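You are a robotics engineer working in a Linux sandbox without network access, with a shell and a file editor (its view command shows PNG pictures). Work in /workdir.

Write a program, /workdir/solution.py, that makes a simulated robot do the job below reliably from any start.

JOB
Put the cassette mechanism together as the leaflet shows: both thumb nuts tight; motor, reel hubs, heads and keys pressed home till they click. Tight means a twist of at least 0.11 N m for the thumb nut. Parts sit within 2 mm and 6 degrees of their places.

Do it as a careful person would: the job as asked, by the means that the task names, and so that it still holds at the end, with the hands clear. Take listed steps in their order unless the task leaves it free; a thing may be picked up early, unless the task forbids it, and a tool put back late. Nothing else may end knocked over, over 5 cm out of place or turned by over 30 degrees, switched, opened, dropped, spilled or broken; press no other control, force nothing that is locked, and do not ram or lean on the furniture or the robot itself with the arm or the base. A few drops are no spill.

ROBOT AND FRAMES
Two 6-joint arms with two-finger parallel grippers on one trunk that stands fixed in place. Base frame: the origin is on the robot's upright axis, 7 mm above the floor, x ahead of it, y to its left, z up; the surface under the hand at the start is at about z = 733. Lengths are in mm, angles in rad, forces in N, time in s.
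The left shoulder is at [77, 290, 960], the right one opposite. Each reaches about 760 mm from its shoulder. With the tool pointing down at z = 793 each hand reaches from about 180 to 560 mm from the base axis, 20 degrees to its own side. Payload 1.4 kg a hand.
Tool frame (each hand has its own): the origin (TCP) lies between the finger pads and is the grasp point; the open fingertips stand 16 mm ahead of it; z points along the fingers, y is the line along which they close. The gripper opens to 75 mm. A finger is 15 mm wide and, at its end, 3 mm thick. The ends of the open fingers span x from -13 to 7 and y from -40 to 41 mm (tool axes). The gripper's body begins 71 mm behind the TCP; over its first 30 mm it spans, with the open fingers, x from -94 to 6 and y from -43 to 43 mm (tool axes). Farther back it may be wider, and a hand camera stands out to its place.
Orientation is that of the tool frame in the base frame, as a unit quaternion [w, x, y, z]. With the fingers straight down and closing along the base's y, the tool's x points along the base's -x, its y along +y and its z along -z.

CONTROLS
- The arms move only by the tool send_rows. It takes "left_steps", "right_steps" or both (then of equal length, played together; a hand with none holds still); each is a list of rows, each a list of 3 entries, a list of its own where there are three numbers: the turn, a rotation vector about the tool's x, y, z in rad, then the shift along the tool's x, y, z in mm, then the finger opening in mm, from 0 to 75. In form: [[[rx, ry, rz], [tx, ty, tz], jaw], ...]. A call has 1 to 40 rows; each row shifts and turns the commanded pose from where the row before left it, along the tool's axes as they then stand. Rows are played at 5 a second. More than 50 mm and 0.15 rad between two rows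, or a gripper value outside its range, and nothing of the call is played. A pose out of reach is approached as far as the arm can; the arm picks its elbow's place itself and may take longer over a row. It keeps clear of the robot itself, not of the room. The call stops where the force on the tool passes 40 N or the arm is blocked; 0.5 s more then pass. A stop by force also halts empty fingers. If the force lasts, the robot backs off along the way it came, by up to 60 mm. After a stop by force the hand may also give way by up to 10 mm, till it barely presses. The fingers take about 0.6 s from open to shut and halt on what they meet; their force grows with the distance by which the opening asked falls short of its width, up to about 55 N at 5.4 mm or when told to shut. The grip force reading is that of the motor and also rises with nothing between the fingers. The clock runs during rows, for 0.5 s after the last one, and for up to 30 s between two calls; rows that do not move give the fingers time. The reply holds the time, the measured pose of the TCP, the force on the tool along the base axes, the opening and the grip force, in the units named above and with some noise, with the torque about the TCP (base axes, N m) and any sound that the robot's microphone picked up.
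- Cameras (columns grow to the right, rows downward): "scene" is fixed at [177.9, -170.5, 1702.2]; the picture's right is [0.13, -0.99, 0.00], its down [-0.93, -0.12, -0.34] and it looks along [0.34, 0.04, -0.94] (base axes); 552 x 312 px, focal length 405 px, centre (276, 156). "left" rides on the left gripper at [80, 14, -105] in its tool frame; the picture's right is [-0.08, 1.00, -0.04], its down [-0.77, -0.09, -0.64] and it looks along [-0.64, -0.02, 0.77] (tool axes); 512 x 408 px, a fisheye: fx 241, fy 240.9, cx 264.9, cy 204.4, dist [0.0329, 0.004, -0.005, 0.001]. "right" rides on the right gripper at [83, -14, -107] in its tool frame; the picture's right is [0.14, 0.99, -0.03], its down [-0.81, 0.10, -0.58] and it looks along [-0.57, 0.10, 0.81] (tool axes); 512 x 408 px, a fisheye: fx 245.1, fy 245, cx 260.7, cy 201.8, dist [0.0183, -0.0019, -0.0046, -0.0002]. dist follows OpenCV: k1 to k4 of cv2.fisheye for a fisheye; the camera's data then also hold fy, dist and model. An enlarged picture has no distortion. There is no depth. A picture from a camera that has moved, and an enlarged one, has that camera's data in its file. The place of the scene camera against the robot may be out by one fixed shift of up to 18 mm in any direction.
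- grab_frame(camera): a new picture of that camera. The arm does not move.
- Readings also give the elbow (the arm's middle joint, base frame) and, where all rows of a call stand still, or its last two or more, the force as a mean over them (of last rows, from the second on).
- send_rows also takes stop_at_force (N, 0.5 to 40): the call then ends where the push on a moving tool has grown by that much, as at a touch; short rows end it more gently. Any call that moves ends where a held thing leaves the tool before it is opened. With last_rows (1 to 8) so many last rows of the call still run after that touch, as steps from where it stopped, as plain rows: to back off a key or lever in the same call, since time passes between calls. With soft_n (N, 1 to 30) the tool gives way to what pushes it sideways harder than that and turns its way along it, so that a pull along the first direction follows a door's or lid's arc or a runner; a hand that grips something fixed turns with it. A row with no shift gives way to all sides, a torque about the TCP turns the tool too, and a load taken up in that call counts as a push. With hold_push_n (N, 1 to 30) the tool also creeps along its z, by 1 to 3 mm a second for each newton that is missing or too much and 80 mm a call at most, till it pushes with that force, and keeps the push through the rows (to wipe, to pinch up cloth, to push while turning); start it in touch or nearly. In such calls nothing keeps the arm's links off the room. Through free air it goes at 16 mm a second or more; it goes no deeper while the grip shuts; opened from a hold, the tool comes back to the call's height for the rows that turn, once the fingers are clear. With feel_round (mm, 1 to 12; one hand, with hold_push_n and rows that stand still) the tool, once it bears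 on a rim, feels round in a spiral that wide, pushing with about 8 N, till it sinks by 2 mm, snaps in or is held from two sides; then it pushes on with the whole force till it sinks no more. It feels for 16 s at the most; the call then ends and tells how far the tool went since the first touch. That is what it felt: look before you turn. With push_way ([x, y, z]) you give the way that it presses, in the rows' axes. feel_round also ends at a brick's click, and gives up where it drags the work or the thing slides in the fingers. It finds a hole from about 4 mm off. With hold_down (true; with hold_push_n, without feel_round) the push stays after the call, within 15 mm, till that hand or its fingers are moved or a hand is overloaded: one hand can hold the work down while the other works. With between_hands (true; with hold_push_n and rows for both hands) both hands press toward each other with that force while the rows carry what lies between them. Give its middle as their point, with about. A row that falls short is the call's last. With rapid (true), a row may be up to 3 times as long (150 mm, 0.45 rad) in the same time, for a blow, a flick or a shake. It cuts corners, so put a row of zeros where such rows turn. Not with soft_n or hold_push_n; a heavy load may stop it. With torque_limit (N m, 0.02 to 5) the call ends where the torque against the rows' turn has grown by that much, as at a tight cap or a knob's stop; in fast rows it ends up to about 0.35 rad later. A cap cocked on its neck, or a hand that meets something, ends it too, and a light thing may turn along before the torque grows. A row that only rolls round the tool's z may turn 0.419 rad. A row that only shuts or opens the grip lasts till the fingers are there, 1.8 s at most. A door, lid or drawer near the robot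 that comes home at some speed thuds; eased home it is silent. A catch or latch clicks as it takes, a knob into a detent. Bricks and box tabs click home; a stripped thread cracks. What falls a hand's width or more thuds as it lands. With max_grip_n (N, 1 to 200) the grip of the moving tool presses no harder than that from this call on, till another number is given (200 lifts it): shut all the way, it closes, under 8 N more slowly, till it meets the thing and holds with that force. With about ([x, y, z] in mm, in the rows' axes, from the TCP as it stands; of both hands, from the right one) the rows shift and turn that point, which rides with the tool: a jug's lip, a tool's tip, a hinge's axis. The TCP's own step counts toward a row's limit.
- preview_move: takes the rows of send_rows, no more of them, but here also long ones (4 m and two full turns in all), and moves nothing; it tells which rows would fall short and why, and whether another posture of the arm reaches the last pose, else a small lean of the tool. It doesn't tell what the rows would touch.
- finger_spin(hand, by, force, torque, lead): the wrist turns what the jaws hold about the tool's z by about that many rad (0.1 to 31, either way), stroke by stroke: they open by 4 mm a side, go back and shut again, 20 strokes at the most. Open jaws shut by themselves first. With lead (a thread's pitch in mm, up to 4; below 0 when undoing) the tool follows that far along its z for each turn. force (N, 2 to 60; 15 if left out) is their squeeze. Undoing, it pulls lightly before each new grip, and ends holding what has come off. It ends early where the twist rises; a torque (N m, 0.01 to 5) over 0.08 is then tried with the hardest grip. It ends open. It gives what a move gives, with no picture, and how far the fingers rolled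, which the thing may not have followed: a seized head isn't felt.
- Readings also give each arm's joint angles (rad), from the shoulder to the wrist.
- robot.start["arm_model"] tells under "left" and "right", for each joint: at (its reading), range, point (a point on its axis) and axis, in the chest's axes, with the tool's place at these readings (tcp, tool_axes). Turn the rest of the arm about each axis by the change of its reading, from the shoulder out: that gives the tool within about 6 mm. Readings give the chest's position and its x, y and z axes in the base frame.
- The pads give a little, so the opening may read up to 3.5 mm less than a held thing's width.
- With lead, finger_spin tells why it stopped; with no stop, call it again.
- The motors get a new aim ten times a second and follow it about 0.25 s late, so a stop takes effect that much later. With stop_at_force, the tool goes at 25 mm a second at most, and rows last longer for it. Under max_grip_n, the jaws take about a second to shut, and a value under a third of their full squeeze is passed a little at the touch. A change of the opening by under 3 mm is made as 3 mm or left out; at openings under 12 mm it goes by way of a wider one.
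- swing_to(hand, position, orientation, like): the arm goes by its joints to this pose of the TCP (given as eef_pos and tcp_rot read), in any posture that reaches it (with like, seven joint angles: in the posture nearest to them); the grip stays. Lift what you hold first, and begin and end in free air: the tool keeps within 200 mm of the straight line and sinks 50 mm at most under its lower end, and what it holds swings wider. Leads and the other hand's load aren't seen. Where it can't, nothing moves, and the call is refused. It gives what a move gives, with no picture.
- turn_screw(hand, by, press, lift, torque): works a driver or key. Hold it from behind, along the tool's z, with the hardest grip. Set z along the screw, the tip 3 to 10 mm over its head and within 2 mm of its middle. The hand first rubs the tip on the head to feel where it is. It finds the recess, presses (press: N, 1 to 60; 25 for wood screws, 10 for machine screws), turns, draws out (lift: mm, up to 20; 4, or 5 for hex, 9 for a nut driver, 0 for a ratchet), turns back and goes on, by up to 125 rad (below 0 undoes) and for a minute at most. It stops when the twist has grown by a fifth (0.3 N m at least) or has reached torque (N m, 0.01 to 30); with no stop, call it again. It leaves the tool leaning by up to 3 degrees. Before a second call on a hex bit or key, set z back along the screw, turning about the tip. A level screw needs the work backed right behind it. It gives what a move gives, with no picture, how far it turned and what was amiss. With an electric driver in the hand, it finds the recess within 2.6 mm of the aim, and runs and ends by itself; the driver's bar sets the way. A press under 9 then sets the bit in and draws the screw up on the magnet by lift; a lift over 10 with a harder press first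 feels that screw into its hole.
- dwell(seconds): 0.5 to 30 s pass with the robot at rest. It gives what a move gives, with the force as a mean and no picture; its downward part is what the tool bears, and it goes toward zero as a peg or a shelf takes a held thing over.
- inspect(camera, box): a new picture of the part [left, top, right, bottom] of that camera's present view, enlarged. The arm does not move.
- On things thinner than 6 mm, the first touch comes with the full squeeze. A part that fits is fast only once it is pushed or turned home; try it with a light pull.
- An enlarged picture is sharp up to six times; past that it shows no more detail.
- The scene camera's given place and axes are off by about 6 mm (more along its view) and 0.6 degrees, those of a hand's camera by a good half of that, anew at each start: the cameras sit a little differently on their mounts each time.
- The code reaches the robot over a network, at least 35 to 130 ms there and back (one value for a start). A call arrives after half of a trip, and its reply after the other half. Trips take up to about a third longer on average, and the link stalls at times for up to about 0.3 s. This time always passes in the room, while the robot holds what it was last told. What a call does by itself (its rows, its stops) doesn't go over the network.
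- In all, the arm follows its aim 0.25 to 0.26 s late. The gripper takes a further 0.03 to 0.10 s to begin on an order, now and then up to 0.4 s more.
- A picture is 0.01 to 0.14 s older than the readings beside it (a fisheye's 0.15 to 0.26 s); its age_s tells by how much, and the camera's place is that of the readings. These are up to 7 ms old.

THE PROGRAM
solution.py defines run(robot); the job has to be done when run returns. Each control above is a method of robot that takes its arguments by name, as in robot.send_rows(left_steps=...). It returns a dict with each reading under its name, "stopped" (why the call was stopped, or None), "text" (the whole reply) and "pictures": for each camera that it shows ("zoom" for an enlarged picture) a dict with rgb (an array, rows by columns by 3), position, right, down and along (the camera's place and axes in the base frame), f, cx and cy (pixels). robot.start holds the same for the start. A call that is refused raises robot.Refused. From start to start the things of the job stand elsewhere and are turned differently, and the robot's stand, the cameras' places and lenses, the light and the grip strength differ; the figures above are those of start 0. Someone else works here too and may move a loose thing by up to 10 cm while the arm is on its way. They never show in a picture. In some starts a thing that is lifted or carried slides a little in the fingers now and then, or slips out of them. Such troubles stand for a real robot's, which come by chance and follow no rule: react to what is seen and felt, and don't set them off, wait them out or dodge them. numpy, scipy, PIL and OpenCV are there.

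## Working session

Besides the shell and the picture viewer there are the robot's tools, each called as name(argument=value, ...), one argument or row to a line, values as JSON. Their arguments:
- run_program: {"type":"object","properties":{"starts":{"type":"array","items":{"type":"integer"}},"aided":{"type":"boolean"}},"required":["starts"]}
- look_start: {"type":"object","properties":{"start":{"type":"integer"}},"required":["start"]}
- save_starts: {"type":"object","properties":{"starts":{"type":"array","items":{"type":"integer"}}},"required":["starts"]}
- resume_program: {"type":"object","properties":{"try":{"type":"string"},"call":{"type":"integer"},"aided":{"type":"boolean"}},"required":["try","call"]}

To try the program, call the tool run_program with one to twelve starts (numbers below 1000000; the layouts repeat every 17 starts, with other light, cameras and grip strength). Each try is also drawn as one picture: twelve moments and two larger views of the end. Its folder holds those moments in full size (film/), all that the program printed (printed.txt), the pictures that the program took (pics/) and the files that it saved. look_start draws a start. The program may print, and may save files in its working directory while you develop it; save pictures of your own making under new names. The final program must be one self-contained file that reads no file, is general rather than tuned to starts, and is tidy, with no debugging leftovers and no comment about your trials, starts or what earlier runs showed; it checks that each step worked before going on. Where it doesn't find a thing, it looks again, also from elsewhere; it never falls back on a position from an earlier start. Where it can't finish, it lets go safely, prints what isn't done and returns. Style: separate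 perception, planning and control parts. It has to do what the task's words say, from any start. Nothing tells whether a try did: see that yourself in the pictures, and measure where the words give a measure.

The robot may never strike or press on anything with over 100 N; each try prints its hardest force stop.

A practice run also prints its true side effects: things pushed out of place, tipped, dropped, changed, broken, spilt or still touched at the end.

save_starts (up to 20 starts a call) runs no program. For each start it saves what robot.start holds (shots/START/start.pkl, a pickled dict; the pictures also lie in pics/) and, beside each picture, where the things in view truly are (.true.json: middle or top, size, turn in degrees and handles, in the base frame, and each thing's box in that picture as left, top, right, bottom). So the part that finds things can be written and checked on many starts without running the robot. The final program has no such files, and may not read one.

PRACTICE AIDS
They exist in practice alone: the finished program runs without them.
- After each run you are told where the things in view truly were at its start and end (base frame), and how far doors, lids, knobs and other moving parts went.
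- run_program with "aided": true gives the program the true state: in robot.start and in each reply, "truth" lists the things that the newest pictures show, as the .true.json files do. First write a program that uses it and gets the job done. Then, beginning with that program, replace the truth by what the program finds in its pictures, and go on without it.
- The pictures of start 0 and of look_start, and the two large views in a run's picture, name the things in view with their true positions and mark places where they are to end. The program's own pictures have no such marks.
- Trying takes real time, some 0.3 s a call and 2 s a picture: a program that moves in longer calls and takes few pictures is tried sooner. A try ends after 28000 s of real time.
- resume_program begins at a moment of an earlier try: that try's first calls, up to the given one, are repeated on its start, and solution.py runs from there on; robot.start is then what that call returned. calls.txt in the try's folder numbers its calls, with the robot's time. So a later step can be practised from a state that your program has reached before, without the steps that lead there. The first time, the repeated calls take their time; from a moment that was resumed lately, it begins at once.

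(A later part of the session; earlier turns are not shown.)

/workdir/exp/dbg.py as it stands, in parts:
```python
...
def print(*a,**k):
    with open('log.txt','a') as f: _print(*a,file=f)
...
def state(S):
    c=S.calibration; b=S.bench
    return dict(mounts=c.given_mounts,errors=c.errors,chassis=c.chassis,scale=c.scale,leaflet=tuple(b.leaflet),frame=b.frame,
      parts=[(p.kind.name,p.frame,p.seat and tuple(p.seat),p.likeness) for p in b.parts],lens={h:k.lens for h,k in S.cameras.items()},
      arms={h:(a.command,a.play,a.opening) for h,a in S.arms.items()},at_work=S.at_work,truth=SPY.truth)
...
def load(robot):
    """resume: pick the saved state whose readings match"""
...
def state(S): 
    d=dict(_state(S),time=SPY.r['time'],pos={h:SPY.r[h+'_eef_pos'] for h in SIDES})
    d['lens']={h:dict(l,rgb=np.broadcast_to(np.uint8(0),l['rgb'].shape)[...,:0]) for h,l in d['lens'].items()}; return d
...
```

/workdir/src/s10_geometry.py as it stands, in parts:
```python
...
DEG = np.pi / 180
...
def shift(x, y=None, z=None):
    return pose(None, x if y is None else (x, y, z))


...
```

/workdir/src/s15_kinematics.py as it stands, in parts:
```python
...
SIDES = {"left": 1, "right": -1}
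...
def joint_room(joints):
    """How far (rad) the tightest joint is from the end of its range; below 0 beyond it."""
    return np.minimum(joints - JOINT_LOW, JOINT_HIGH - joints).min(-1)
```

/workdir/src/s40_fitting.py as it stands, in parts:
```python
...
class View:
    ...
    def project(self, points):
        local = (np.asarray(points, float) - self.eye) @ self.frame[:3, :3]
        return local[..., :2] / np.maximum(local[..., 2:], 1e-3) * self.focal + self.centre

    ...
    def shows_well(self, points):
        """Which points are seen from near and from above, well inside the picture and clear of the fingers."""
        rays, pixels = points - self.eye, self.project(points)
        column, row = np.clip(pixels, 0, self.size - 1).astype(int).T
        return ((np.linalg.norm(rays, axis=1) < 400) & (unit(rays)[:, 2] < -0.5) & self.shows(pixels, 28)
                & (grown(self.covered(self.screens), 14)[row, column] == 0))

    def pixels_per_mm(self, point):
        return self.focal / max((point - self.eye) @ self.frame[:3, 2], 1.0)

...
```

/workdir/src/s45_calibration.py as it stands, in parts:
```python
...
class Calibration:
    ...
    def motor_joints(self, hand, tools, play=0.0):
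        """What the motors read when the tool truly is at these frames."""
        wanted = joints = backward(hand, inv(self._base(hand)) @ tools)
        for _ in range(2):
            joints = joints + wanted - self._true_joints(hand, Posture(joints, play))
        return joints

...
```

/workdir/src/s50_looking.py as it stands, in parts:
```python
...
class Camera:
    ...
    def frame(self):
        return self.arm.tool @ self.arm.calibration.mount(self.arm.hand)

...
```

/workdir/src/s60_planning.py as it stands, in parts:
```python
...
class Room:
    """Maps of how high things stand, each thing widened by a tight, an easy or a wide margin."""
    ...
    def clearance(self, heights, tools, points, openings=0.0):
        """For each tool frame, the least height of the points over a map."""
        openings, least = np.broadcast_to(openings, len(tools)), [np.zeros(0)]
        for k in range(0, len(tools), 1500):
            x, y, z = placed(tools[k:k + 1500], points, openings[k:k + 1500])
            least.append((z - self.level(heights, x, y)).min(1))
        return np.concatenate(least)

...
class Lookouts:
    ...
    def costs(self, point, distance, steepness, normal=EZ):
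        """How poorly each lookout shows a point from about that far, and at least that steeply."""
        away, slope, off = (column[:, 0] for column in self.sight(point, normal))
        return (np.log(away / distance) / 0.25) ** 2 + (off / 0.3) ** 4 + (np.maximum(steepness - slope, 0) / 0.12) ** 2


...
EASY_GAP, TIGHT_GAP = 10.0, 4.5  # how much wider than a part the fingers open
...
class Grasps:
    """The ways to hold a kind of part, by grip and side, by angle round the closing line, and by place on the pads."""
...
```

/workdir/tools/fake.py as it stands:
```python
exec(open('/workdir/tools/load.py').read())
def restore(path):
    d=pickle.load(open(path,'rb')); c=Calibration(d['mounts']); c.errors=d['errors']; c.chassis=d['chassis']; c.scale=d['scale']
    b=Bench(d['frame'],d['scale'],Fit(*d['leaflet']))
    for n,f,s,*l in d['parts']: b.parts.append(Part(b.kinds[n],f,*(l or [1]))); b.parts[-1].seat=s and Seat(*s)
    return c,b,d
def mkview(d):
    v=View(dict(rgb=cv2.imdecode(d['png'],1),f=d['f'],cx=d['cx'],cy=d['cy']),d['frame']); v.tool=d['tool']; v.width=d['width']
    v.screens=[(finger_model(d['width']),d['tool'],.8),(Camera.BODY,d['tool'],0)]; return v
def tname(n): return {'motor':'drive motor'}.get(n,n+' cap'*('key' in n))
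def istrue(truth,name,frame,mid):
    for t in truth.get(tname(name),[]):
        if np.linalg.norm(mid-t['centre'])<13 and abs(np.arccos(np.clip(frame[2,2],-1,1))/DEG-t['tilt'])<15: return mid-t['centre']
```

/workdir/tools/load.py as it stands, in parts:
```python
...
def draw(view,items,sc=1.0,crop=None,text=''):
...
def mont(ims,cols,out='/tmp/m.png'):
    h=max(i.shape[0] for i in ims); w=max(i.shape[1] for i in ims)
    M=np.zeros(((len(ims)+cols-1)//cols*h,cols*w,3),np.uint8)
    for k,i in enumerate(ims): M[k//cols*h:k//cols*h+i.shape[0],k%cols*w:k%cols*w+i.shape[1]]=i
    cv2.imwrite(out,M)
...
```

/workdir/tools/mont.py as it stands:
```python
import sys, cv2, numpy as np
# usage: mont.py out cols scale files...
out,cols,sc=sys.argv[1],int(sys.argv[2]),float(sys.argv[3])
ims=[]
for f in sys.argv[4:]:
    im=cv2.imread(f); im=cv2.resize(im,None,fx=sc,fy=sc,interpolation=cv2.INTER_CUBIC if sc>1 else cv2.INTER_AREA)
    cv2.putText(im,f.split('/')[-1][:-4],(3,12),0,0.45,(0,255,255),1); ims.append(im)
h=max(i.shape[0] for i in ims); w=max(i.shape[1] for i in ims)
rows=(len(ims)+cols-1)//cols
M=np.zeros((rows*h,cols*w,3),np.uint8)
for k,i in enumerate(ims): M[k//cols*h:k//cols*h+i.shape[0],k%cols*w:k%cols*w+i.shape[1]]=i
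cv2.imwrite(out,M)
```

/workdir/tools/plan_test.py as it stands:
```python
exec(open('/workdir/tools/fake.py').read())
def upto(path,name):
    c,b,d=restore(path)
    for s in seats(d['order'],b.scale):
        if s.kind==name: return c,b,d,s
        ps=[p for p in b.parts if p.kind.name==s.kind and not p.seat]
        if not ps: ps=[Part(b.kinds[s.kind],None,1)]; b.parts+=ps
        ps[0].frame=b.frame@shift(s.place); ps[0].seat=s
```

run_program(
  starts=[17,19,20,23,26,27,28,30,31,32,33],
  aided=true,
)

```text
start 17: the program ran to its end; ended at 390 s after 180 calls; force stops 0; side effects: none; picture: runs/028_start17/film.png
truly, at the start (base frame, mm): flywheel middle [533.0, 22.0, 748.0], turned -99.0 degrees; idler gear middle [393.0, -320.0, 748.0], turned -163.0 degrees; cam gear middle [615.0, 214.0, 748.0], turned -29.0 degrees; reel gear middle [399.0, 223.0, 748.0], turned -168.0 degrees; reel gear middle [608.0, 130.0, 748.0], turned -8.0 degrees; deck plate middle [415.0, 109.0, 755.0], turned 91.0 degrees; pinch roller middle [493.0, -437.0, 747.0], turned -122.0 degrees; drive motor middle [344.0, 61.0, 750.0], turned -54.0 degrees; thumb nut middle [428.0, -25.0, 747.0], turned 99.0 degrees; reel hub middle [659.0, -117.0, 739.0], turned -130.0 degrees; thumb nut middle [398.0, -389.0, 747.0], turned 2.0 degrees; reel hub middle [473.0, -471.0, 740.0], turned -107.0 degrees; play head middle [624.0, -77.0, 747.0], turned -178.0 degrees; erase head middle [588.0, -223.0, 746.0], turned -142.0 degrees; record key cap middle [387.0, -249.0, 748.0], turned 7.0 degrees; wind key cap middle [502.0, -300.0, 748.0], turned -79.0 degrees
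truly, at the end (base frame, mm): flywheel middle [533.0, 22.0, 748.0], turned -99.0 degrees; idler gear middle [393.0, -320.0, 748.0], turned -163.0 degrees; cam gear middle [615.0, 214.0, 748.0], turned -29.0 degrees; reel gear middle [399.0, 223.0, 748.0], turned -168.0 degrees; reel gear middle [608.0, 130.0, 748.0], turned -8.0 degrees; deck plate middle [415.0, 109.0, 755.0], turned 91.0 degrees; pinch roller middle [493.0, -437.0, 747.0], turned -122.0 degrees; drive motor middle [344.0, 61.0, 750.0], turned -54.0 degrees; thumb nut middle [428.0, -25.0, 747.0], turned 99.0 degrees; reel hub middle [659.0, -117.0, 739.0], turned -130.0 degrees; thumb nut middle [398.0, -389.0, 747.0], turned 2.0 degrees; reel hub middle [473.0, -471.0, 740.0], turned -107.0 degrees; play head middle [624.0, -77.0, 747.0], turned -178.0 degrees; erase head middle [588.0, -223.0, 746.0], turned -142.0 degrees; record key cap middle [387.0, -249.0, 748.0], turned 7.0 degrees; wind key cap middle [502.0, -300.0, 748.0], turned -79.0 degrees

start 19: the program ran to its end; ended at 251 s after 118 calls; force stops 0; side effects: none; picture: runs/028_start19/film.png
truly, at the start (base frame, mm): flywheel middle [333.0, -33.0, 753.0], turned 58.0 degrees; idler gear middle [478.0, 299.0, 753.0], turned -18.0 degrees; cam gear middle [426.0, 377.0, 753.0], turned -168.0 degrees; reel gear middle [308.0, 342.0, 753.0], turned 23.0 degrees; reel gear middle [465.0, 176.0, 753.0], turned -111.0 degrees; deck plate middle [319.0, 239.0, 761.0], turned 100.0 degrees; pinch roller middle [273.0, 7.0, 743.0], turned -54.0 degrees; drive motor middle [304.0, 75.0, 760.0], turned 91.0 degrees; thumb nut middle [614.0, -307.0, 744.0], turned -7.0 degrees; reel hub middle [350.0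, -276.0, 754.0], turned 4.0 degrees; thumb nut middle [295.0, -146.0, 744.0], turned -103.0 degrees; reel hub middle [601.0, -247.0, 754.0], turned -19.0 degrees; play head middle [331.0, -337.0, 744.0], turned -87.0 degrees; erase head middle [419.0, -149.0, 751.0], turned 80.0 degrees; record key cap middle [591.0, -58.0, 749.0], turned -21.0 degrees; wind key cap middle [307.0, -217.0, 748.0], turned -76.0 degrees
truly, at the end (base frame, mm): flywheel middle [333.0, -33.0, 753.0], turned 58.0 degrees; idler gear middle [478.0, 299.0, 753.0], turned -18.0 degrees; cam gear middle [426.0, 377.0, 753.0], turned -168.0 degrees; reel gear middle [308.0, 342.0, 753.0], turned 23.0 degrees; reel gear middle [465.0, 176.0, 753.0], turned -111.0 degrees; deck plate middle [319.0, 239.0, 761.0], turned 100.0 degrees; pinch roller middle [273.0, 7.0, 743.0], turned -54.0 degrees; drive motor middle [304.0, 75.0, 760.0], turned 91.0 degrees; thumb nut middle [614.0, -307.0, 744.0], turned -7.0 degrees; reel hub middle [350.0, -276.0, 754.0], turned 4.0 degrees; thumb nut middle [295.0, -146.0, 744.0], turned -103.0 degrees; reel hub middle [601.0, -247.0, 754.0], turned -19.0 degrees; play head middle [331.0, -337.0, 744.0], turned -87.0 degrees; erase head middle [419.0, -149.0, 751.0], turned 80.0 degrees; record key cap middle [591.0, -58.0, 749.0], turned -21.0 degrees; wind key cap middle [307.0, -217.0, 748.0], turned -76.0 degrees

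start 20: the program ran to its end; ended at 235 s after 115 calls; force stops 0; side effects: none; picture: runs/028_start20/film.png
truly, at the start (base frame, mm): flywheel middle [426.0, 77.0, 745.0], turned -76.0 degrees; idler gear middle [326.0, 203.0, 741.0], turned 140.0 degrees; cam gear middle [438.0, 200.0, 737.0], turned -157.0 degrees; reel gear middle [408.0, 22.0, 745.0], turned -90.0 degrees; reel gear middle [528.0, 110.0, 745.0], turned -93.0 degrees; deck plate middle [311.0, 86.0, 753.0], turned 73.0 degrees; pinch roller middle [178.0, -142.0, 737.0], turned -94.0 degrees; drive motor middle [267.0, -122.0, 753.0], turned -158.0 degrees; thumb nut middle [356.0, -36.0, 745.0], turned -104.0 degrees; reel hub middle [234.0, -499.0, 738.0], turned 31.0 degrees; thumb nut middle [281.0, -513.0, 736.0], turned 161.0 degrees; play head middle [214.0, -190.0, 745.0], turned 167.0 degrees; erase head middle [197.0, -488.0, 735.0], turned -35.0 degrees; record key cap middle [207.0, -408.0, 746.0], turned 115.0 degrees; wind key cap middle [401.0, -306.0, 746.0], turned -49.0 degrees; play key cap middle [403.0, -374.0, 746.0], turned -145.0 degrees
truly, at the end (base frame, mm): flywheel middle [426.0, 77.0, 745.0], turned -76.0 degrees; idler gear middle [326.0, 203.0, 741.0], turned 140.0 degrees; cam gear middle [438.0, 200.0, 737.0], turned -157.0 degrees; reel gear middle [408.0, 22.0, 745.0], turned -90.0 degrees; reel gear middle [528.0, 110.0, 745.0], turned -93.0 degrees; deck plate middle [311.0, 86.0, 753.0], turned 73.0 degrees; pinch roller middle [178.0, -142.0, 737.0], turned -94.0 degrees; drive motor middle [267.0, -122.0, 753.0], turned -158.0 degrees; thumb nut middle [356.0, -36.0, 745.0], turned -104.0 degrees; reel hub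 middle [234.0, -499.0, 738.0], turned 31.0 degrees; thumb nut middle [281.0, -513.0, 736.0], turned 161.0 degrees; reel hub middle [114.0, -460.0, 738.0], turned 1.0 degrees; play head middle [214.0, -190.0, 745.0], turned 167.0 degrees; erase head middle [197.0, -488.0, 735.0], turned -35.0 degrees; record key cap middle [207.0, -408.0, 746.0], turned 115.0 degrees; wind key cap middle [401.0, -306.0, 746.0], turned -49.0 degrees

start 23: the program ran to its end; ended at 254 s after 121 calls; force stops 0; side effects: none; picture: runs/028_start23/film.png
truly, at the start (base frame, mm): flywheel middle [410.0, 357.0, 759.0], turned -14.0 degrees; idler gear middle [586.0, 84.0, 762.0], turned -175.0 degrees; cam gear middle [348.0, 46.0, 762.0], turned 35.0 degrees; reel gear middle [437.0, 179.0, 762.0], turned -33.0 degrees; reel gear middle [487.0, 352.0, 762.0], turned -121.0 degrees; deck plate middle [339.0, 205.0, 770.0], turned 173.0 degrees; pinch roller middle [407.0, -102.0, 761.0], turned 10.0 degrees; drive motor middle [550.0, 362.0, 765.0], turned -21.0 degrees; thumb nut middle [503.0, -139.0, 762.0], turned 157.0 degrees; reel hub middle [586.0, -230.0, 763.0], turned -14.0 degrees; thumb nut middle [335.0, 304.0, 762.0], turned 158.0 degrees; reel hub middle [366.0, -164.0, 763.0], turned -62.0 degrees; play head middle [650.0, -332.0, 756.0], turned -43.0 degrees; erase head middle [598.0, -43.0, 761.0], turned -48.0 degrees; record key cap middle [596.0, -282.0, 763.0], turned 153.0 degrees; wind key cap middle [402.0, -295.0, 763.0], turned 137.0 degrees
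truly, at the end (base frame, mm): flywheel middle [410.0, 357.0, 759.0], turned -14.0 degrees; idler gear middle [586.0, 84.0, 762.0], turned -175.0 degrees; cam gear middle [348.0, 46.0, 762.0], turned 35.0 degrees; reel gear middle [437.0, 179.0, 762.0], turned -33.0 degrees; reel gear middle [487.0, 352.0, 762.0], turned -121.0 degrees; deck plate middle [339.0, 205.0, 770.0], turned 173.0 degrees; pinch roller middle [407.0, -102.0, 761.0], turned 10.0 degrees; drive motor middle [550.0, 362.0, 765.0], turned -21.0 degrees; thumb nut middle [503.0, -139.0, 762.0], turned 157.0 degrees; reel hub middle [586.0, -230.0, 763.0], turned -14.0 degrees; thumb nut middle [335.0, 304.0, 762.0], turned 158.0 degrees; reel hub middle [366.0, -164.0, 763.0], turned -62.0 degrees; play head middle [650.0, -332.0, 756.0], turned -43.0 degrees; erase head middle [598.0, -43.0, 761.0], turned -48.0 degrees; record key cap middle [596.0, -282.0, 763.0], turned 153.0 degrees; wind key cap middle [402.0, -295.0, 763.0], turned 137.0 degrees

start 26: the program ran to its end; ended at 334 s after 165 calls; force stops 0; side effects: none; picture: runs/028_start26/film.png
truly, at the start (base frame, mm): flywheel middle [365.0, 261.0, 748.0], turned 91.0 degrees; idler gear middle [308.0, -5.0, 748.0], turned -72.0 degrees; cam gear middle [461.0, 278.0, 748.0], turned 144.0 degrees; reel gear middle [174.0, 424.0, 740.0], turned -119.0 degrees; reel gear middle [322.0, 338.0, 748.0], turned -39.0 degrees; deck plate middle [260.0, 298.0, 756.0], turned -83.0 degrees; pinch roller middle [569.0, -256.0, 739.0], turned -100.0 degrees; drive motor middle [184.0, 320.0, 747.0], turned -66.0 degrees; thumb nut middle [305.0, 28.0, 748.0], turned -112.0 degrees; reel hub middle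 [297.0, -192.0, 749.0], turned 139.0 degrees; thumb nut middle [424.0, 266.0, 748.0], turned -4.0 degrees; reel hub middle [326.0, -228.0, 749.0], turned -107.0 degrees; play head middle [288.0, -84.0, 748.0], turned -65.0 degrees; erase head middle [348.0, -282.0, 738.0], turned 146.0 degrees; record key cap middle [235.0, -67.0, 745.0], turned 19.0 degrees; play key cap middle [276.0, 173.0, 749.0], turned 87.0 degrees
truly, at the end (base frame, mm): flywheel middle [365.0, 261.0, 748.0], turned 91.0 degrees; idler gear middle [308.0, -5.0, 748.0], turned -72.0 degrees; cam gear middle [461.0, 278.0, 748.0], turned 144.0 degrees; reel gear middle [322.0, 338.0, 748.0], turned -39.0 degrees; deck plate middle [260.0, 298.0, 756.0], turned -83.0 degrees; pinch roller middle [569.0, -256.0, 739.0], turned -100.0 degrees; drive motor middle [184.0, 320.0, 747.0], turned -66.0 degrees; thumb nut middle [305.0, 28.0, 748.0], turned -112.0 degrees; reel hub middle [297.0, -192.0, 749.0], turned 139.0 degrees; thumb nut middle [424.0, 266.0, 748.0], turned -4.0 degrees; reel hub middle [326.0, -228.0, 749.0], turned -107.0 degrees; play head middle [288.0, -84.0, 748.0], turned -65.0 degrees; erase head middle [348.0, -282.0, 738.0], turned 146.0 degrees; record key cap middle [235.0, -67.0, 745.0], turned 19.0 degrees; play key cap middle [276.0, 173.0, 749.0], turned 87.0 degrees; wind key cap middle [353.0, -148.0, 749.0], turned -12.0 degrees

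start 27: the program ran to its end; ended at 191 s after 100 calls; force stops 0; side effects: none; picture: runs/028_start27/film.png
truly, at the start (base frame, mm): flywheel middle [509.0, 312.0, 754.0], turned -11.0 degrees; idler gear middle [380.0, 60.0, 754.0], turned 155.0 degrees; cam gear middle [535.0, 99.0, 754.0], turned -83.0 degrees; reel gear middle [421.0, 324.0, 754.0], turned -108.0 degrees; reel gear middle [530.0, 183.0, 754.0], turned -146.0 degrees; deck plate middle [404.0, 227.0, 762.0], turned -99.0 degrees; pinch roller middle [411.0, -379.0, 745.0], turned 114.0 degrees; drive motor middle [620.0, 280.0, 762.0], turned -96.0 degrees; thumb nut middle [418.0, -223.0, 754.0], turned 116.0 degrees; reel hub middle [545.0, -261.0, 755.0], turned 80.0 degrees; thumb nut middle [307.0, -214.0, 754.0], turned -6.0 degrees; reel hub middle [569.0, -207.0, 755.0], turned 92.0 degrees; play head middle [500.0, -399.0, 745.0], turned -35.0 degrees; erase head middle [502.0, -212.0, 753.0], turned -147.0 degrees; record key cap middle [304.0, -1.0, 753.0], turned -152.0 degrees; wind key cap middle [535.0, -170.0, 755.0], turned 47.0 degrees
truly, at the end (base frame, mm): flywheel middle [509.0, 312.0, 754.0], turned -11.0 degrees; idler gear middle [380.0, 60.0, 754.0], turned 155.0 degrees; cam gear middle [535.0, 99.0, 754.0], turned -83.0 degrees; reel gear middle [421.0, 324.0, 754.0], turned -108.0 degrees; reel gear middle [530.0, 183.0, 754.0], turned -146.0 degrees; deck plate middle [404.0, 227.0, 762.0], turned -99.0 degrees; pinch roller middle [411.0, -379.0, 745.0], turned 114.0 degrees; drive motor middle [620.0, 280.0, 762.0], turned -96.0 degrees; thumb nut middle [418.0, -223.0, 754.0], turned 116.0 degrees; reel hub middle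 [545.0, -261.0, 755.0], turned 80.0 degrees; thumb nut middle [307.0, -214.0, 754.0], turned -6.0 degrees; reel hub middle [569.0, -207.0, 755.0], turned 92.0 degrees; play head middle [500.0, -399.0, 745.0], turned -35.0 degrees; erase head middle [502.0, -212.0, 753.0], turned -147.0 degrees; record key cap middle [304.0, -1.0, 753.0], turned -152.0 degrees; wind key cap middle [535.0, -170.0, 755.0], turned 47.0 degrees

start 28: the program ran to its end; ended at 184 s after 93 calls; force stops 0; side effects: none; picture: runs/028_start28/film.png
truly, at the start (base frame, mm): flywheel middle [471.0, 287.0, 747.0], turned 137.0 degrees; idler gear middle [504.0, 389.0, 739.0], turned -155.0 degrees; cam gear middle [205.0, 10.0, 739.0], turned 32.0 degrees; reel gear middle [463.0, 152.0, 747.0], turned -58.0 degrees; reel gear middle [323.0, 396.0, 739.0], turned -178.0 degrees; deck plate middle [282.0, 244.0, 755.0], turned 76.0 degrees; pinch roller middle [516.0, -308.0, 738.0], turned -68.0 degrees; drive motor middle [268.0, 337.0, 755.0], turned -2.0 degrees; thumb nut middle [351.0, -82.0, 747.0], turned -73.0 degrees; reel hub middle [265.0, -340.0, 740.0], turned 120.0 degrees; thumb nut middle [215.0, -174.0, 738.0], turned -105.0 degrees; reel hub middle [519.0, -77.0, 740.0], turned 107.0 degrees; play head middle [514.0, -264.0, 747.0], turned -75.0 degrees; erase head middle [240.0, -102.0, 746.0], turned -84.0 degrees; record key cap middle [487.0, 84.0, 748.0], turned 34.0 degrees; wind key cap middle [253.0, -260.0, 748.0], turned -143.0 degrees
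truly, at the end (base frame, mm): flywheel middle [471.0, 287.0, 747.0], turned 137.0 degrees; idler gear middle [504.0, 389.0, 739.0], turned -155.0 degrees; cam gear middle [205.0, 10.0, 739.0], turned 32.0 degrees; reel gear middle [463.0, 152.0, 747.0], turned -58.0 degrees; reel gear middle [323.0, 396.0, 739.0], turned -178.0 degrees; deck plate middle [282.0, 244.0, 755.0], turned 76.0 degrees; pinch roller middle [516.0, -308.0, 738.0], turned -68.0 degrees; drive motor middle [268.0, 337.0, 755.0], turned -2.0 degrees; thumb nut middle [351.0, -82.0, 747.0], turned -73.0 degrees; reel hub middle [265.0, -340.0, 740.0], turned 120.0 degrees; thumb nut middle [215.0, -174.0, 738.0], turned -105.0 degrees; reel hub middle [519.0, -77.0, 740.0], turned 107.0 degrees; play head middle [514.0, -264.0, 747.0], turned -75.0 degrees; erase head middle [240.0, -102.0, 746.0], turned -84.0 degrees; record key cap middle [487.0, 84.0, 748.0], turned 34.0 degrees; wind key cap middle [253.0, -260.0, 748.0], turned -143.0 degrees

start 30: the program ran to its end; ended at 178 s after 89 calls; force stops 0; side effects: none; picture: runs/028_start30/film.png
truly, at the start (base frame, mm): flywheel middle [529.0, 85.0, 748.0], turned -7.0 degrees; idler gear middle [345.0, -406.0, 748.0], turned 94.0 degrees; cam gear middle [504.0, 223.0, 748.0], turned 68.0 degrees; reel gear middle [387.0, 239.0, 748.0], turned -17.0 degrees; reel gear middle [541.0, -79.0, 748.0], turned -174.0 degrees; deck plate middle [351.0, 140.0, 755.0], turned 81.0 degrees; pinch roller middle [201.0, -356.0, 738.0], turned -60.0 degrees; drive motor middle [448.0, -246.0, 755.0], turned 70.0 degrees; thumb nut middle [430.0, -310.0, 747.0], turned 14.0 degrees; reel hub middle [399.0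, -356.0, 748.0], turned -19.0 degrees; thumb nut middle [401.0, -461.0, 739.0], turned -180.0 degrees; reel hub middle [498.0, 134.0, 748.0], turned 99.0 degrees; play head middle [296.0, -357.0, 747.0], turned -2.0 degrees; erase head middle [517.0, -406.0, 738.0], turned 40.0 degrees; record key cap middle [263.0, 1.0, 744.0], turned -10.0 degrees; play key cap middle [447.0, -461.0, 739.0], turned -5.0 degrees
truly, at the end (base frame, mm): flywheel middle [529.0, 85.0, 748.0], turned -7.0 degrees; idler gear middle [345.0, -406.0, 748.0], turned 94.0 degrees; cam gear middle [504.0, 223.0, 748.0], turned 68.0 degrees; reel gear middle [387.0, 239.0, 748.0], turned -17.0 degrees; reel gear middle [541.0, -79.0, 748.0], turned -174.0 degrees; deck plate middle [351.0, 140.0, 755.0], turned 81.0 degrees; pinch roller middle [201.0, -356.0, 738.0], turned -60.0 degrees; drive motor middle [448.0, -246.0, 755.0], turned 70.0 degrees; thumb nut middle [430.0, -310.0, 747.0], turned 14.0 degrees; reel hub middle [399.0, -356.0, 748.0], turned -19.0 degrees; thumb nut middle [401.0, -461.0, 739.0], turned -180.0 degrees; reel hub middle [498.0, 134.0, 748.0], turned 99.0 degrees; play head middle [296.0, -357.0, 747.0], turned -2.0 degrees; erase head middle [517.0, -406.0, 738.0], turned 40.0 degrees; record key cap middle [263.0, 1.0, 744.0], turned -10.0 degrees; play key cap middle [447.0, -461.0, 739.0], turned -5.0 degrees

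start 31: the program ran to its end; ended at 185 s after 94 calls; force stops 0; side effects: none; picture: runs/028_start31/film.png
truly, at the start (base frame, mm): flywheel middle [537.0, 138.0, 752.0], turned -104.0 degrees; idler gear middle [442.0, -374.0, 752.0], turned 12.0 degrees; cam gear middle [323.0, 227.0, 752.0], turned 89.0 degrees; reel gear middle [529.0, 13.0, 752.0], turned 173.0 degrees; reel gear middle [577.0, 214.0, 752.0], turned 164.0 degrees; deck plate middle [366.0, 194.0, 760.0], turned 74.0 degrees; pinch roller middle [236.0, -225.0, 751.0], turned -22.0 degrees; drive motor middle [275.0, -62.0, 760.0], turned 104.0 degrees; thumb nut middle [466.0, 211.0, 751.0], turned 68.0 degrees; reel hub middle [496.0, -110.0, 753.0], turned -108.0 degrees; thumb nut middle [205.0, -227.0, 751.0], turned -132.0 degrees; reel hub middle [292.0, -287.0, 753.0], turned -50.0 degrees; play head middle [306.0, -254.0, 751.0], turned -26.0 degrees; erase head middle [270.0, 3.0, 750.0], turned -179.0 degrees; record key cap middle [328.0, -161.0, 752.0], turned 170.0 degrees; wind key cap middle [307.0, -365.0, 752.0], turned -173.0 degrees
truly, at the end (base frame, mm): flywheel middle [537.0, 138.0, 752.0], turned -104.0 degrees; idler gear middle [442.0, -374.0, 752.0], turned 12.0 degrees; cam gear middle [323.0, 227.0, 752.0], turned 89.0 degrees; reel gear middle [529.0, 13.0, 752.0], turned 173.0 degrees; reel gear middle [577.0, 214.0, 752.0], turned 164.0 degrees; deck plate middle [366.0, 194.0, 760.0], turned 74.0 degrees; pinch roller middle [236.0, -225.0, 751.0], turned -22.0 degrees; drive motor middle [275.0, -62.0, 760.0], turned 104.0 degrees; thumb nut middle [466.0, 211.0, 751.0], turned 68.0 degrees; reel hub middle [496.0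, -110.0, 753.0], turned -108.0 degrees; thumb nut middle [205.0, -227.0, 751.0], turned -132.0 degrees; reel hub middle [292.0, -287.0, 753.0], turned -50.0 degrees; play head middle [306.0, -254.0, 751.0], turned -26.0 degrees; erase head middle [270.0, 3.0, 750.0], turned -179.0 degrees; record key cap middle [328.0, -161.0, 752.0], turned 170.0 degrees; wind key cap middle [307.0, -365.0, 752.0], turned -173.0 degrees

start 32: the program ran to its end; ended at 191 s after 91 calls; force stops 0; side effects: none; picture: runs/028_start32/film.png
truly, at the start (base frame, mm): flywheel middle [525.0, 347.0, 757.0], turned -142.0 degrees; idler gear middle [522.0, 77.0, 760.0], turned -154.0 degrees; cam gear middle [490.0, 251.0, 760.0], turned 177.0 degrees; reel gear middle [434.0, 301.0, 760.0], turned 103.0 degrees; reel gear middle [372.0, 340.0, 760.0], turned 60.0 degrees; deck plate middle [303.0, 220.0, 768.0], turned 106.0 degrees; pinch roller middle [518.0, -345.0, 750.0], turned 17.0 degrees; drive motor middle [527.0, 200.0, 768.0], turned 69.0 degrees; thumb nut middle [398.0, -327.0, 759.0], turned -70.0 degrees; reel hub middle [375.0, -260.0, 761.0], turned 121.0 degrees; thumb nut middle [339.0, -74.0, 759.0], turned 165.0 degrees; play head middle [570.0, 5.0, 751.0], turned 159.0 degrees; record key cap middle [544.0, -150.0, 760.0], turned 120.0 degrees; wind key cap middle [330.0, -21.0, 760.0], turned 64.0 degrees; play key cap middle [297.0, 79.0, 760.0], turned -79.0 degrees; stop key cap middle [357.0, -119.0, 760.0], turned -82.0 degrees
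truly, at the end (base frame, mm): flywheel middle [525.0, 347.0, 757.0], turned -142.0 degrees; idler gear middle [522.0, 77.0, 760.0], turned -154.0 degrees; cam gear middle [490.0, 251.0, 760.0], turned 177.0 degrees; reel gear middle [434.0, 301.0, 760.0], turned 103.0 degrees; reel gear middle [372.0, 340.0, 760.0], turned 60.0 degrees; deck plate middle [303.0, 220.0, 768.0], turned 106.0 degrees; pinch roller middle [518.0, -345.0, 750.0], turned 17.0 degrees; drive motor middle [527.0, 200.0, 768.0], turned 69.0 degrees; thumb nut middle [398.0, -327.0, 759.0], turned -70.0 degrees; reel hub middle [375.0, -260.0, 761.0], turned 121.0 degrees; thumb nut middle [339.0, -74.0, 759.0], turned 165.0 degrees; reel hub middle [606.0, -253.0, 751.0], turned -45.0 degrees; play head middle [570.0, 5.0, 751.0], turned 159.0 degrees; erase head middle [556.0, -327.0, 758.0], turned -76.0 degrees; record key cap middle [544.0, -150.0, 760.0], turned 120.0 degrees; wind key cap middle [330.0, -21.0, 760.0], turned 64.0 degrees

start 33: the program ran to its end; ended at 224 s after 114 calls; force stops 0; side effects: none; picture: runs/028_start33/film.png
truly, at the start (base frame, mm): flywheel middle [442.0, -128.0, 746.0], turned -107.0 degrees; idler gear middle [564.0, 146.0, 746.0], turned 164.0 degrees; cam gear middle [394.0, 74.0, 746.0], turned 105.0 degrees; reel gear middle [324.0, 31.0, 746.0], turned -131.0 degrees; reel gear middle [422.0, 365.0, 746.0], turned 60.0 degrees; deck plate middle [310.0, 130.0, 754.0], turned 128.0 degrees; drive motor middle [438.0, -20.0, 754.0], turned -104.0 degrees; thumb nut middle [649.0, -303.0, 745.0], turned -98.0 degrees; reel hub middle [678.0, -5.0, 747.0], turned -179.0 degrees; thumb nut middle [644.0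, -372.0, 736.0], turned -19.0 degrees; reel hub middle [557.0, -261.0, 747.0], turned 135.0 degrees; play head middle [333.0, 181.0, 745.0], turned 98.0 degrees; erase head middle [638.0, -145.0, 744.0], turned 170.0 degrees; record key cap middle [726.0, -203.0, 746.0], turned 178.0 degrees; play key cap middle [747.0, -78.0, 746.0], turned 26.0 degrees; wind key cap middle [496.0, -157.0, 746.0], turned 108.0 degrees
truly, at the end (base frame, mm): flywheel middle [442.0, -128.0, 746.0], turned -107.0 degrees; idler gear middle [564.0, 146.0, 746.0], turned 164.0 degrees; cam gear middle [394.0, 74.0, 746.0], turned 105.0 degrees; reel gear middle [324.0, 31.0, 746.0], turned -131.0 degrees; reel gear middle [422.0, 365.0, 746.0], turned 60.0 degrees; deck plate middle [310.0, 130.0, 754.0], turned 128.0 degrees; drive motor middle [438.0, -20.0, 754.0], turned -104.0 degrees; thumb nut middle [649.0, -303.0, 745.0], turned -98.0 degrees; reel hub middle [678.0, -5.0, 747.0], turned -179.0 degrees; thumb nut middle [644.0, -372.0, 736.0], turned -19.0 degrees; reel hub middle [557.0, -261.0, 747.0], turned 135.0 degrees; play head middle [333.0, 181.0, 745.0], turned 98.0 degrees; erase head middle [638.0, -145.0, 744.0], turned 170.0 degrees; record key cap middle [726.0, -203.0, 746.0], turned 178.0 degrees; play key cap middle [747.0, -78.0, 746.0], turned 26.0 degrees; wind key cap middle [496.0, -157.0, 746.0], turned 108.0 degrees
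```

```bash
cd /workdir; grep -h "surveyed" runs/028_*/log.txt | cut -c1-150; for r in runs/028_*; do echo $r $(grep -c tile $r/log.txt) $(grep -c spot $r/log.txt) $(sed -n '/surveyed/,$p' $r/log.txt | awk '{for(i=4;i<=NF;i++) if($i ~ /^0\.[0-9]+$/){ if($i<0.66) printf "%s_%s=%s ",$4,$5,$i; break}}'); done; (python3 tools/plan_all.py 17 19 20 23 26 > /tmp/a.txt &  python3 tools/plan_all.py 27 28 30 31 32 33 > /tmp/b.txt; wait); cat /tmp/a.txt /tmp/b.txt
```

```text
#179 t=379 cpu=192 surveyed; missing Counter({'play head': 1})
#117 t=244 cpu=80 surveyed; missing Counter()
#114 t=231 cpu=86 surveyed; missing Counter()
#120 t=248 cpu=101 surveyed; missing Counter()
#164 t=321 cpu=147 surveyed; missing Counter({'record key': 1})
#99 t=182 cpu=56 surveyed; missing Counter()
#92 t=178 cpu=53 surveyed; missing Counter()
#88 t=171 cpu=39 surveyed; missing Counter()
#93 t=181 cpu=43 surveyed; missing Counter()
#90 t=185 cpu=51 surveyed; missing Counter()
#113 t=217 cpu=68 surveyed; missing Counter()
runs/028_start17 16 93 motor_0.65=0.65 motor_0.5=0.5 motor_0.48=0.48 erase_head=0.63
runs/028_start19 9 35 wind_key=0.65 reel_hub=0.64 reel_hub=0.62 record_key=0.57 motor_0.45=0.45 thumb_nut=0.61
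runs/028_start20 9 42 play_head=0.62 reel_gear=0.64 thumb_nut=0.59
runs/028_start23 9 47 play_head=0.64 flywheel_0.63=0.63 motor_0.49=0.49
runs/028_start26 16 77
runs/028_start27 6 33
runs/028_start28 5 29
runs/028_start30 5 21 thumb_nut=0.62
runs/028_start31 5 26
runs/028_start32 6 25 reel_gear=0.65 reel_gear=0.61
runs/028_start33 9 39 thumb_nut=0.63 reel_hub=0.58
17 deckp:r11@15 r3@23  | reelh:NONE[ 661. -119.  736.] | eraseh:r16@16 r8@-37 (8s) | playh:? [10s 165MB]
19 eraseh:r15@1 r8@-37 (10s) | playh:r18@-15 r6@-37 (13s) | recork:l12@34 l1@-0 (15s) [39s 191MB]
20 eraseh:r18@-1 r8@-38 (9s) | playh:r18@-30 l6@-37 (14s) | pinchr:NONE[ 178. -141.  735.] | windk:r8@0 r1@0 (7s) [32s 191MB]
23 eraseh:r21@38 r8@-37 (8s) | playh:r22@45 l8@-37 (12s) [22s 191MB]
26 playh:r17@-29 r6@-37 (12s) | recork:? [14s 191MB]
27 eraseh:r16@3 r8@-37 (9s) | playh:r17@30 l6@-37 (14s) | windk:r9@8 l1@-0 (8s) [33s 186MB]
28 eraseh:r16@-16 r8@-38 (10s) | playh:r27@1 r18@-22 r6@-37 (27s) [39s 191MB]
30 eraseh:r15@8 r8@-38 (8s) | playh:r18@-22 r6@-37 (12s) | pinchr:NONE[ 201. -357.  736.] | playk:r8@-0 r1@0 (8s) [29s 191MB]
31 eraseh:r41@-1 l34@45 l21@-22 l7@45 (26s) | playh:r17@-31 r6@-37 (12s) [39s 191MB]
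32 deckp:l10@0 r2@15  | reelh:r38@14 l25@-24 r2@0 (10s) | eraseh:r18@1 r11@-37 (19s) | playh:r26@38 r6@-37 (15s) [46s 191MB]
33 reelh:NONE[676.  -8. 746.] | eraseh:r34@39 r21@-22 l7@-37 (17s) | playh:r17@45 l6@-37 (11s) | pinchr:NONE[694.  44. 735.] | playk:NONE[748. -78. 746.] | recork:r11@46 l1@7 (11s) [40s 191MB]
```

```bash
cd /workdir && cat > tools/near.py <<'E'
exec(open('/workdir/tools/fake.py').read())
def best_tile(run,pt,half=60,n=1):
    L=[]
    for f in sorted(glob.glob(f'/workdir/runs/{run}/dump/*tile.pkl')):
        v=mkview(pickle.load(open(f,'rb'))['view']); pt=np.array(pt,float)
        if v.shows_well(pt[None])[0]: L.append((-v.pixels_per_mm(pt),f,v))
    out=[]
    for _,f,v in sorted(L,key=lambda a:a[0])[:n]:
        sc=180/half/v.pixels_per_mm(pt); out.append(draw(v,[],sc,(v.project(pt),360),f'{run} {f[-13:-9]}'))
    return out
E
cat > /tmp/t1.py <<'E'
exec(open('/workdir/tools/near.py').read())
ims=[]
for r,p in [(17,(659,-117,739)),(17,(624,-77,747)),(20,(178,-142,737)),(30,(201,-356,738)),(33,(678,-5,747)),(33,(694,44,735)),(33,(747,-78,746)),(26,(235,-67,745)),(31,(270,3,750)),(32,(606,-253,751)),(28,(514,-264,747)),(33,(638,-145,744))]:
    ims+=best_tile(f'028_start{r}',p) or [np.zeros((360,360,3),np.uint8)]
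mont(ims,4)
E
python3 /tmp/t1.py
```

```text
(no output)
```

View /tmp/m.png

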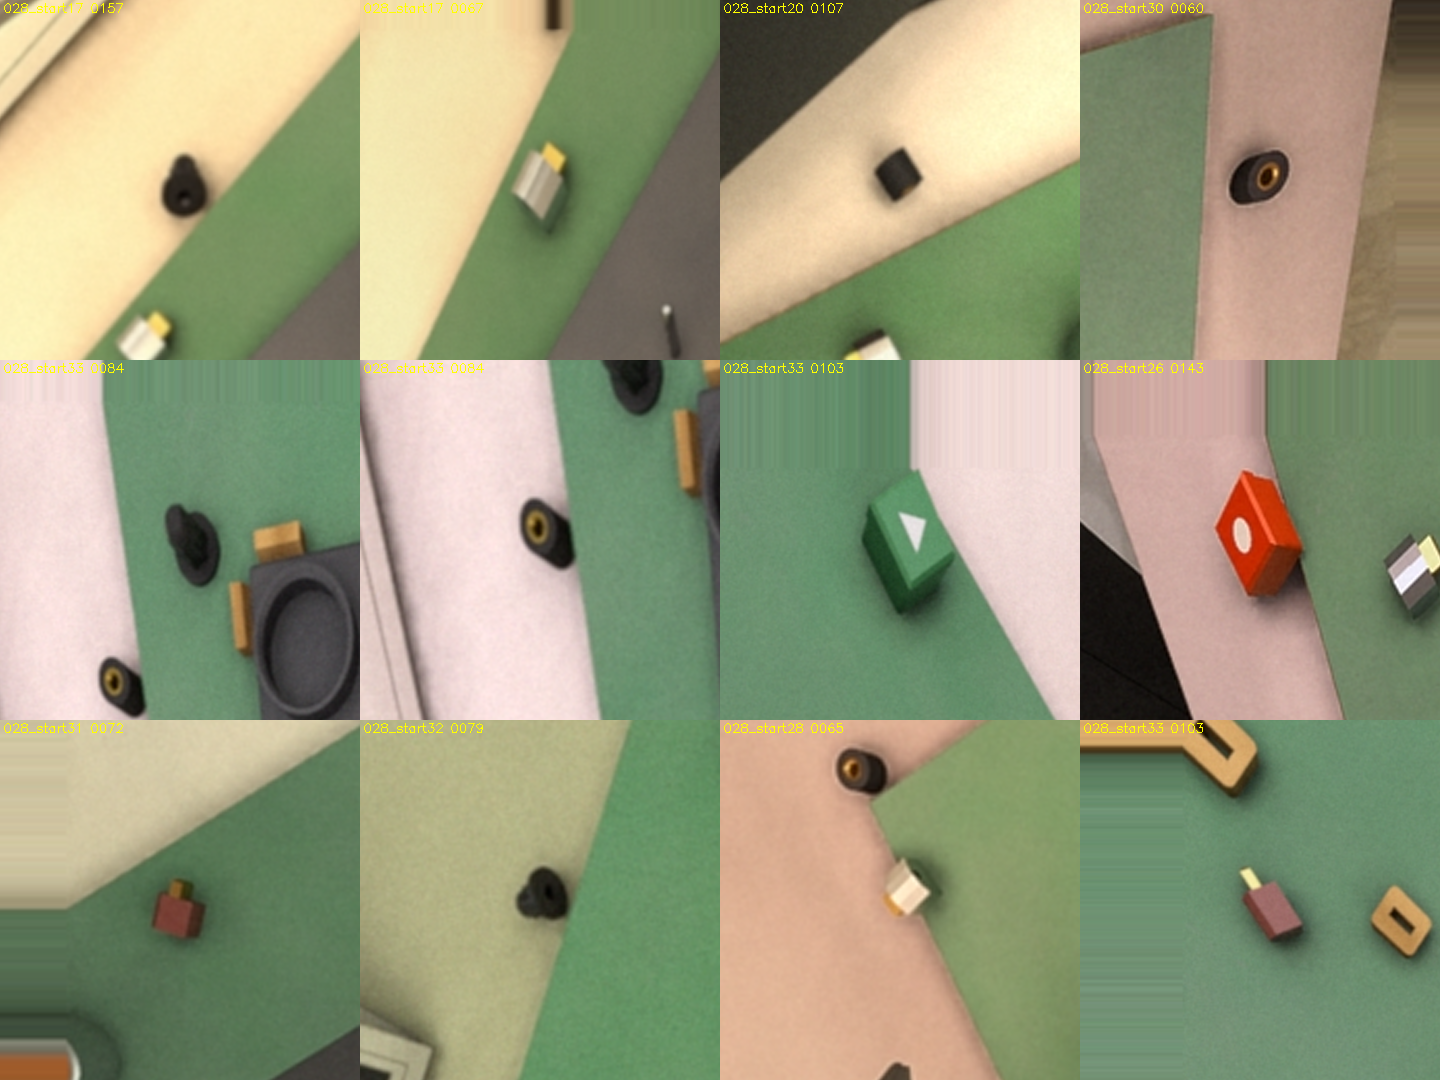

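```bash
cd /workdir && cat > tools/why.py <<'E'
exec(open('/workdir/tools/plan_test.py').read())
def latest(k): return sorted(glob.glob(f'/workdir/runs/0*_start{k}/state.pkl'))[-1]
def why(k,name,pt,early=False):
    c,b,d,s=upto(latest(k),name)
    if early: c,b,d=restore(latest(k))
    b.parts=[p for p in b.parts if p.sure]
    p=min(b.parts,key=lambda p:np.linalg.norm(p.middle-pt)); R=Room(b,c,p); G=Grasps(p.kind); u=np.isfinite(G.costs)
    T=((p.frame@p.kind.twins)[:,None]@G.frames[u]).reshape(-1,4,4); W=np.tile(G.widths[u],len(p.kind.twins)); C=np.tile(G.costs[u],len(p.kind.twins))
    m=T[:,2,2]<-.4; T,W,C=T[m],W[m],C[m]
    fin=R.clearance(R.tight,T,R.FINGERS,W+TIGHT_GAP)
    for h in SIDES:
        j0=joint_room(c.motor_joints(h,T)); j1=joint_room(c.motor_joints(h,shift(0,0,45)@T)); body=R.clearance(R.wide,T,R.bodies[h])
        if (j0>0).sum()==0: continue
        M=np.c_[j0/.01,j1/.01,body,fin]; i=np.argsort(-M.min(1))[0]
        print(k,name,'early'*early,h,'reach',(j0>.03).sum(),'+fing',((j0>.03)&(fin>.8)).sum(),'+body',((j0>.03)&(body>4)).sum(),'all',((j0>.03)&(j1>.03)&(fin>.8)&(body>4)).sum(),'best',M[i].round(1),'tilt',round(np.arccos(-T[i,2,2])/DEG),'cost',C[i].round(1))
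if __name__=='__main__':
  for a in [(17,'reel hub',(659,-117,739)),(20,'pinch roller',(178,-142,737)),(30,'pinch roller',(201,-356,738)),(33,'reel hub',(678,-5,747)),(33,'pinch roller',(694,44,735)),(33,'play key',(747,-78,746)),(31,'erase head',(270,3,750)),(32,'reel hub',(606,-253,751))]:
    why(*a); why(*a,True)
E
python3 tools/why.py
```

```text
17 reel hub  left reach 37 +fing 0 +body 0 all 0 best [-25.3 -20.2 -15.2 -14.4] tilt 65 cost 7.3
17 reel hub  right reach 1738 +fing 0 +body 62 all 0 best [10.8 -3.1 14.4 -2.2] tilt 31 cost 7.2
17 reel hub early left reach 37 +fing 0 +body 0 all 0 best [-25.3 -20.2 -11.9 -14.4] tilt 65 cost 7.3
17 reel hub early right reach 1738 +fing 0 +body 96 all 0 best [39.  34.4  6.4 -3. ] tilt 38 cost 7.2
20 pinch roller  left reach 7090 +fing 1745 +body 3 all 0 best [45.3 34.7  3.1  2.6] tilt 24 cost 8.0
20 pinch roller  right reach 9167 +fing 2323 +body 0 all 0 best [69.3 54.9  0.6  0.4] tilt 31 cost 6.1
20 pinch roller early left reach 7090 +fing 1742 +body 3 all 0 best [58.8 47.4 -2.   2.9] tilt 16 cost 11.3
20 pinch roller early right reach 9167 +fing 2320 +body 0 all 0 best [75.6 65.  -1.9 -3.4] tilt 24 cost 8.0
30 pinch roller  left reach 212 +fing 7 +body 0 all 0 best [ -0.9   6.4 -27.4  -6.4] tilt 60 cost 3.1
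30 pinch roller  right reach 3962 +fing 339 +body 252 all 0 best [69.8 54.4 10.1  0.1] tilt 30 cost 4.4
30 pinch roller early left reach 212 +fing 7 +body 0 all 0 best [ -0.9   6.4 -27.4  -6.4] tilt 60 cost 3.1
30 pinch roller early right reach 3962 +fing 339 +body 246 all 0 best [67.6 52.4 10.1  0.1] tilt 30 cost 4.4
33 reel hub  left reach 140 +fing 6 +body 1 all 0 best [4.1 0.1 4.3 4.4] tilt 53 cost 8.9
33 reel hub  right reach 126 +fing 7 +body 0 all 0 best [33.  32.3  1.8  4.4] tilt 52 cost 8.9
33 reel hub early left reach 140 +fing 21 +body 1 all 0 best [4.1 0.1 4.3 4.4] tilt 53 cost 8.9
33 reel hub early right reach 126 +fing 17 +body 0 all 0 best [33.  32.3  1.8  4.4] tilt 52 cost 8.9
33 pinch roller  left reach 238 +fing 1 +body 3 all 0 best [ 0.1  0.  -0.4 -0.6] tilt 53 cost 7.7
33 pinch roller  right reach 40 +fing 0 +body 0 all 0 best [-29.7 -28.7 -30.3  -5.1] tilt 53 cost 7.7
33 pinch roller early left reach 238 +fing 1 +body 3 all 0 best [ 0.1  0.  -0.4 -0.6] tilt 53 cost 7.7
33 pinch roller early right reach 40 +fing 0 +body 0 all 0 best [-24.2 -23.1 -24.   -7.2] tilt 53 cost 7.7
33 play key  right reach 19 +fing 5 +body 0 all 0 best [ 15.3  19.9 -19.2   3.5] tilt 60 cost 1.4
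33 play key early right reach 19 +fing 5 +body 0 all 0 best [ 17.6  22.3 -21.4   1.4] tilt 60 cost 1.1
31 erase head  left reach 2255 +fing 1079 +body 1014 all 566 best [85.2 76.1 61.5  6. ] tilt 8 cost 8.4
31 erase head  right reach 1986 +fing 990 +body 1022 all 642 best [71.  57.4 74.   6.4] tilt 1 cost 8.3
31 erase head early left reach 2255 +fing 1048 +body 1014 all 535 best [85.2 76.1 61.5  6. ] tilt 8 cost 8.4
31 erase head early right reach 1986 +fing 921 +body 1046 all 577 best [71.  57.4 68.9  6.4] tilt 1 cost 8.3
32 reel hub  right reach 3524 +fing 44 +body 884 all 43 best [41.7 31.6 52.9  4.1] tilt 14 cost 6.9
32 reel hub early right reach 3524 +fing 44 +body 884 all 43 best [41.7 31.6 52.9  4.1] tilt 14 cost 6.9
```

```bash
cd /workdir && python3 tools/mont.py /tmp/m.png 4 0.7 $(for k in 1 2 3 4 5 6 7 8 9 10 11 12 13 14 15 16; do echo shots/$k/pics/*scene.png; done)
```

```text
(no output)
```

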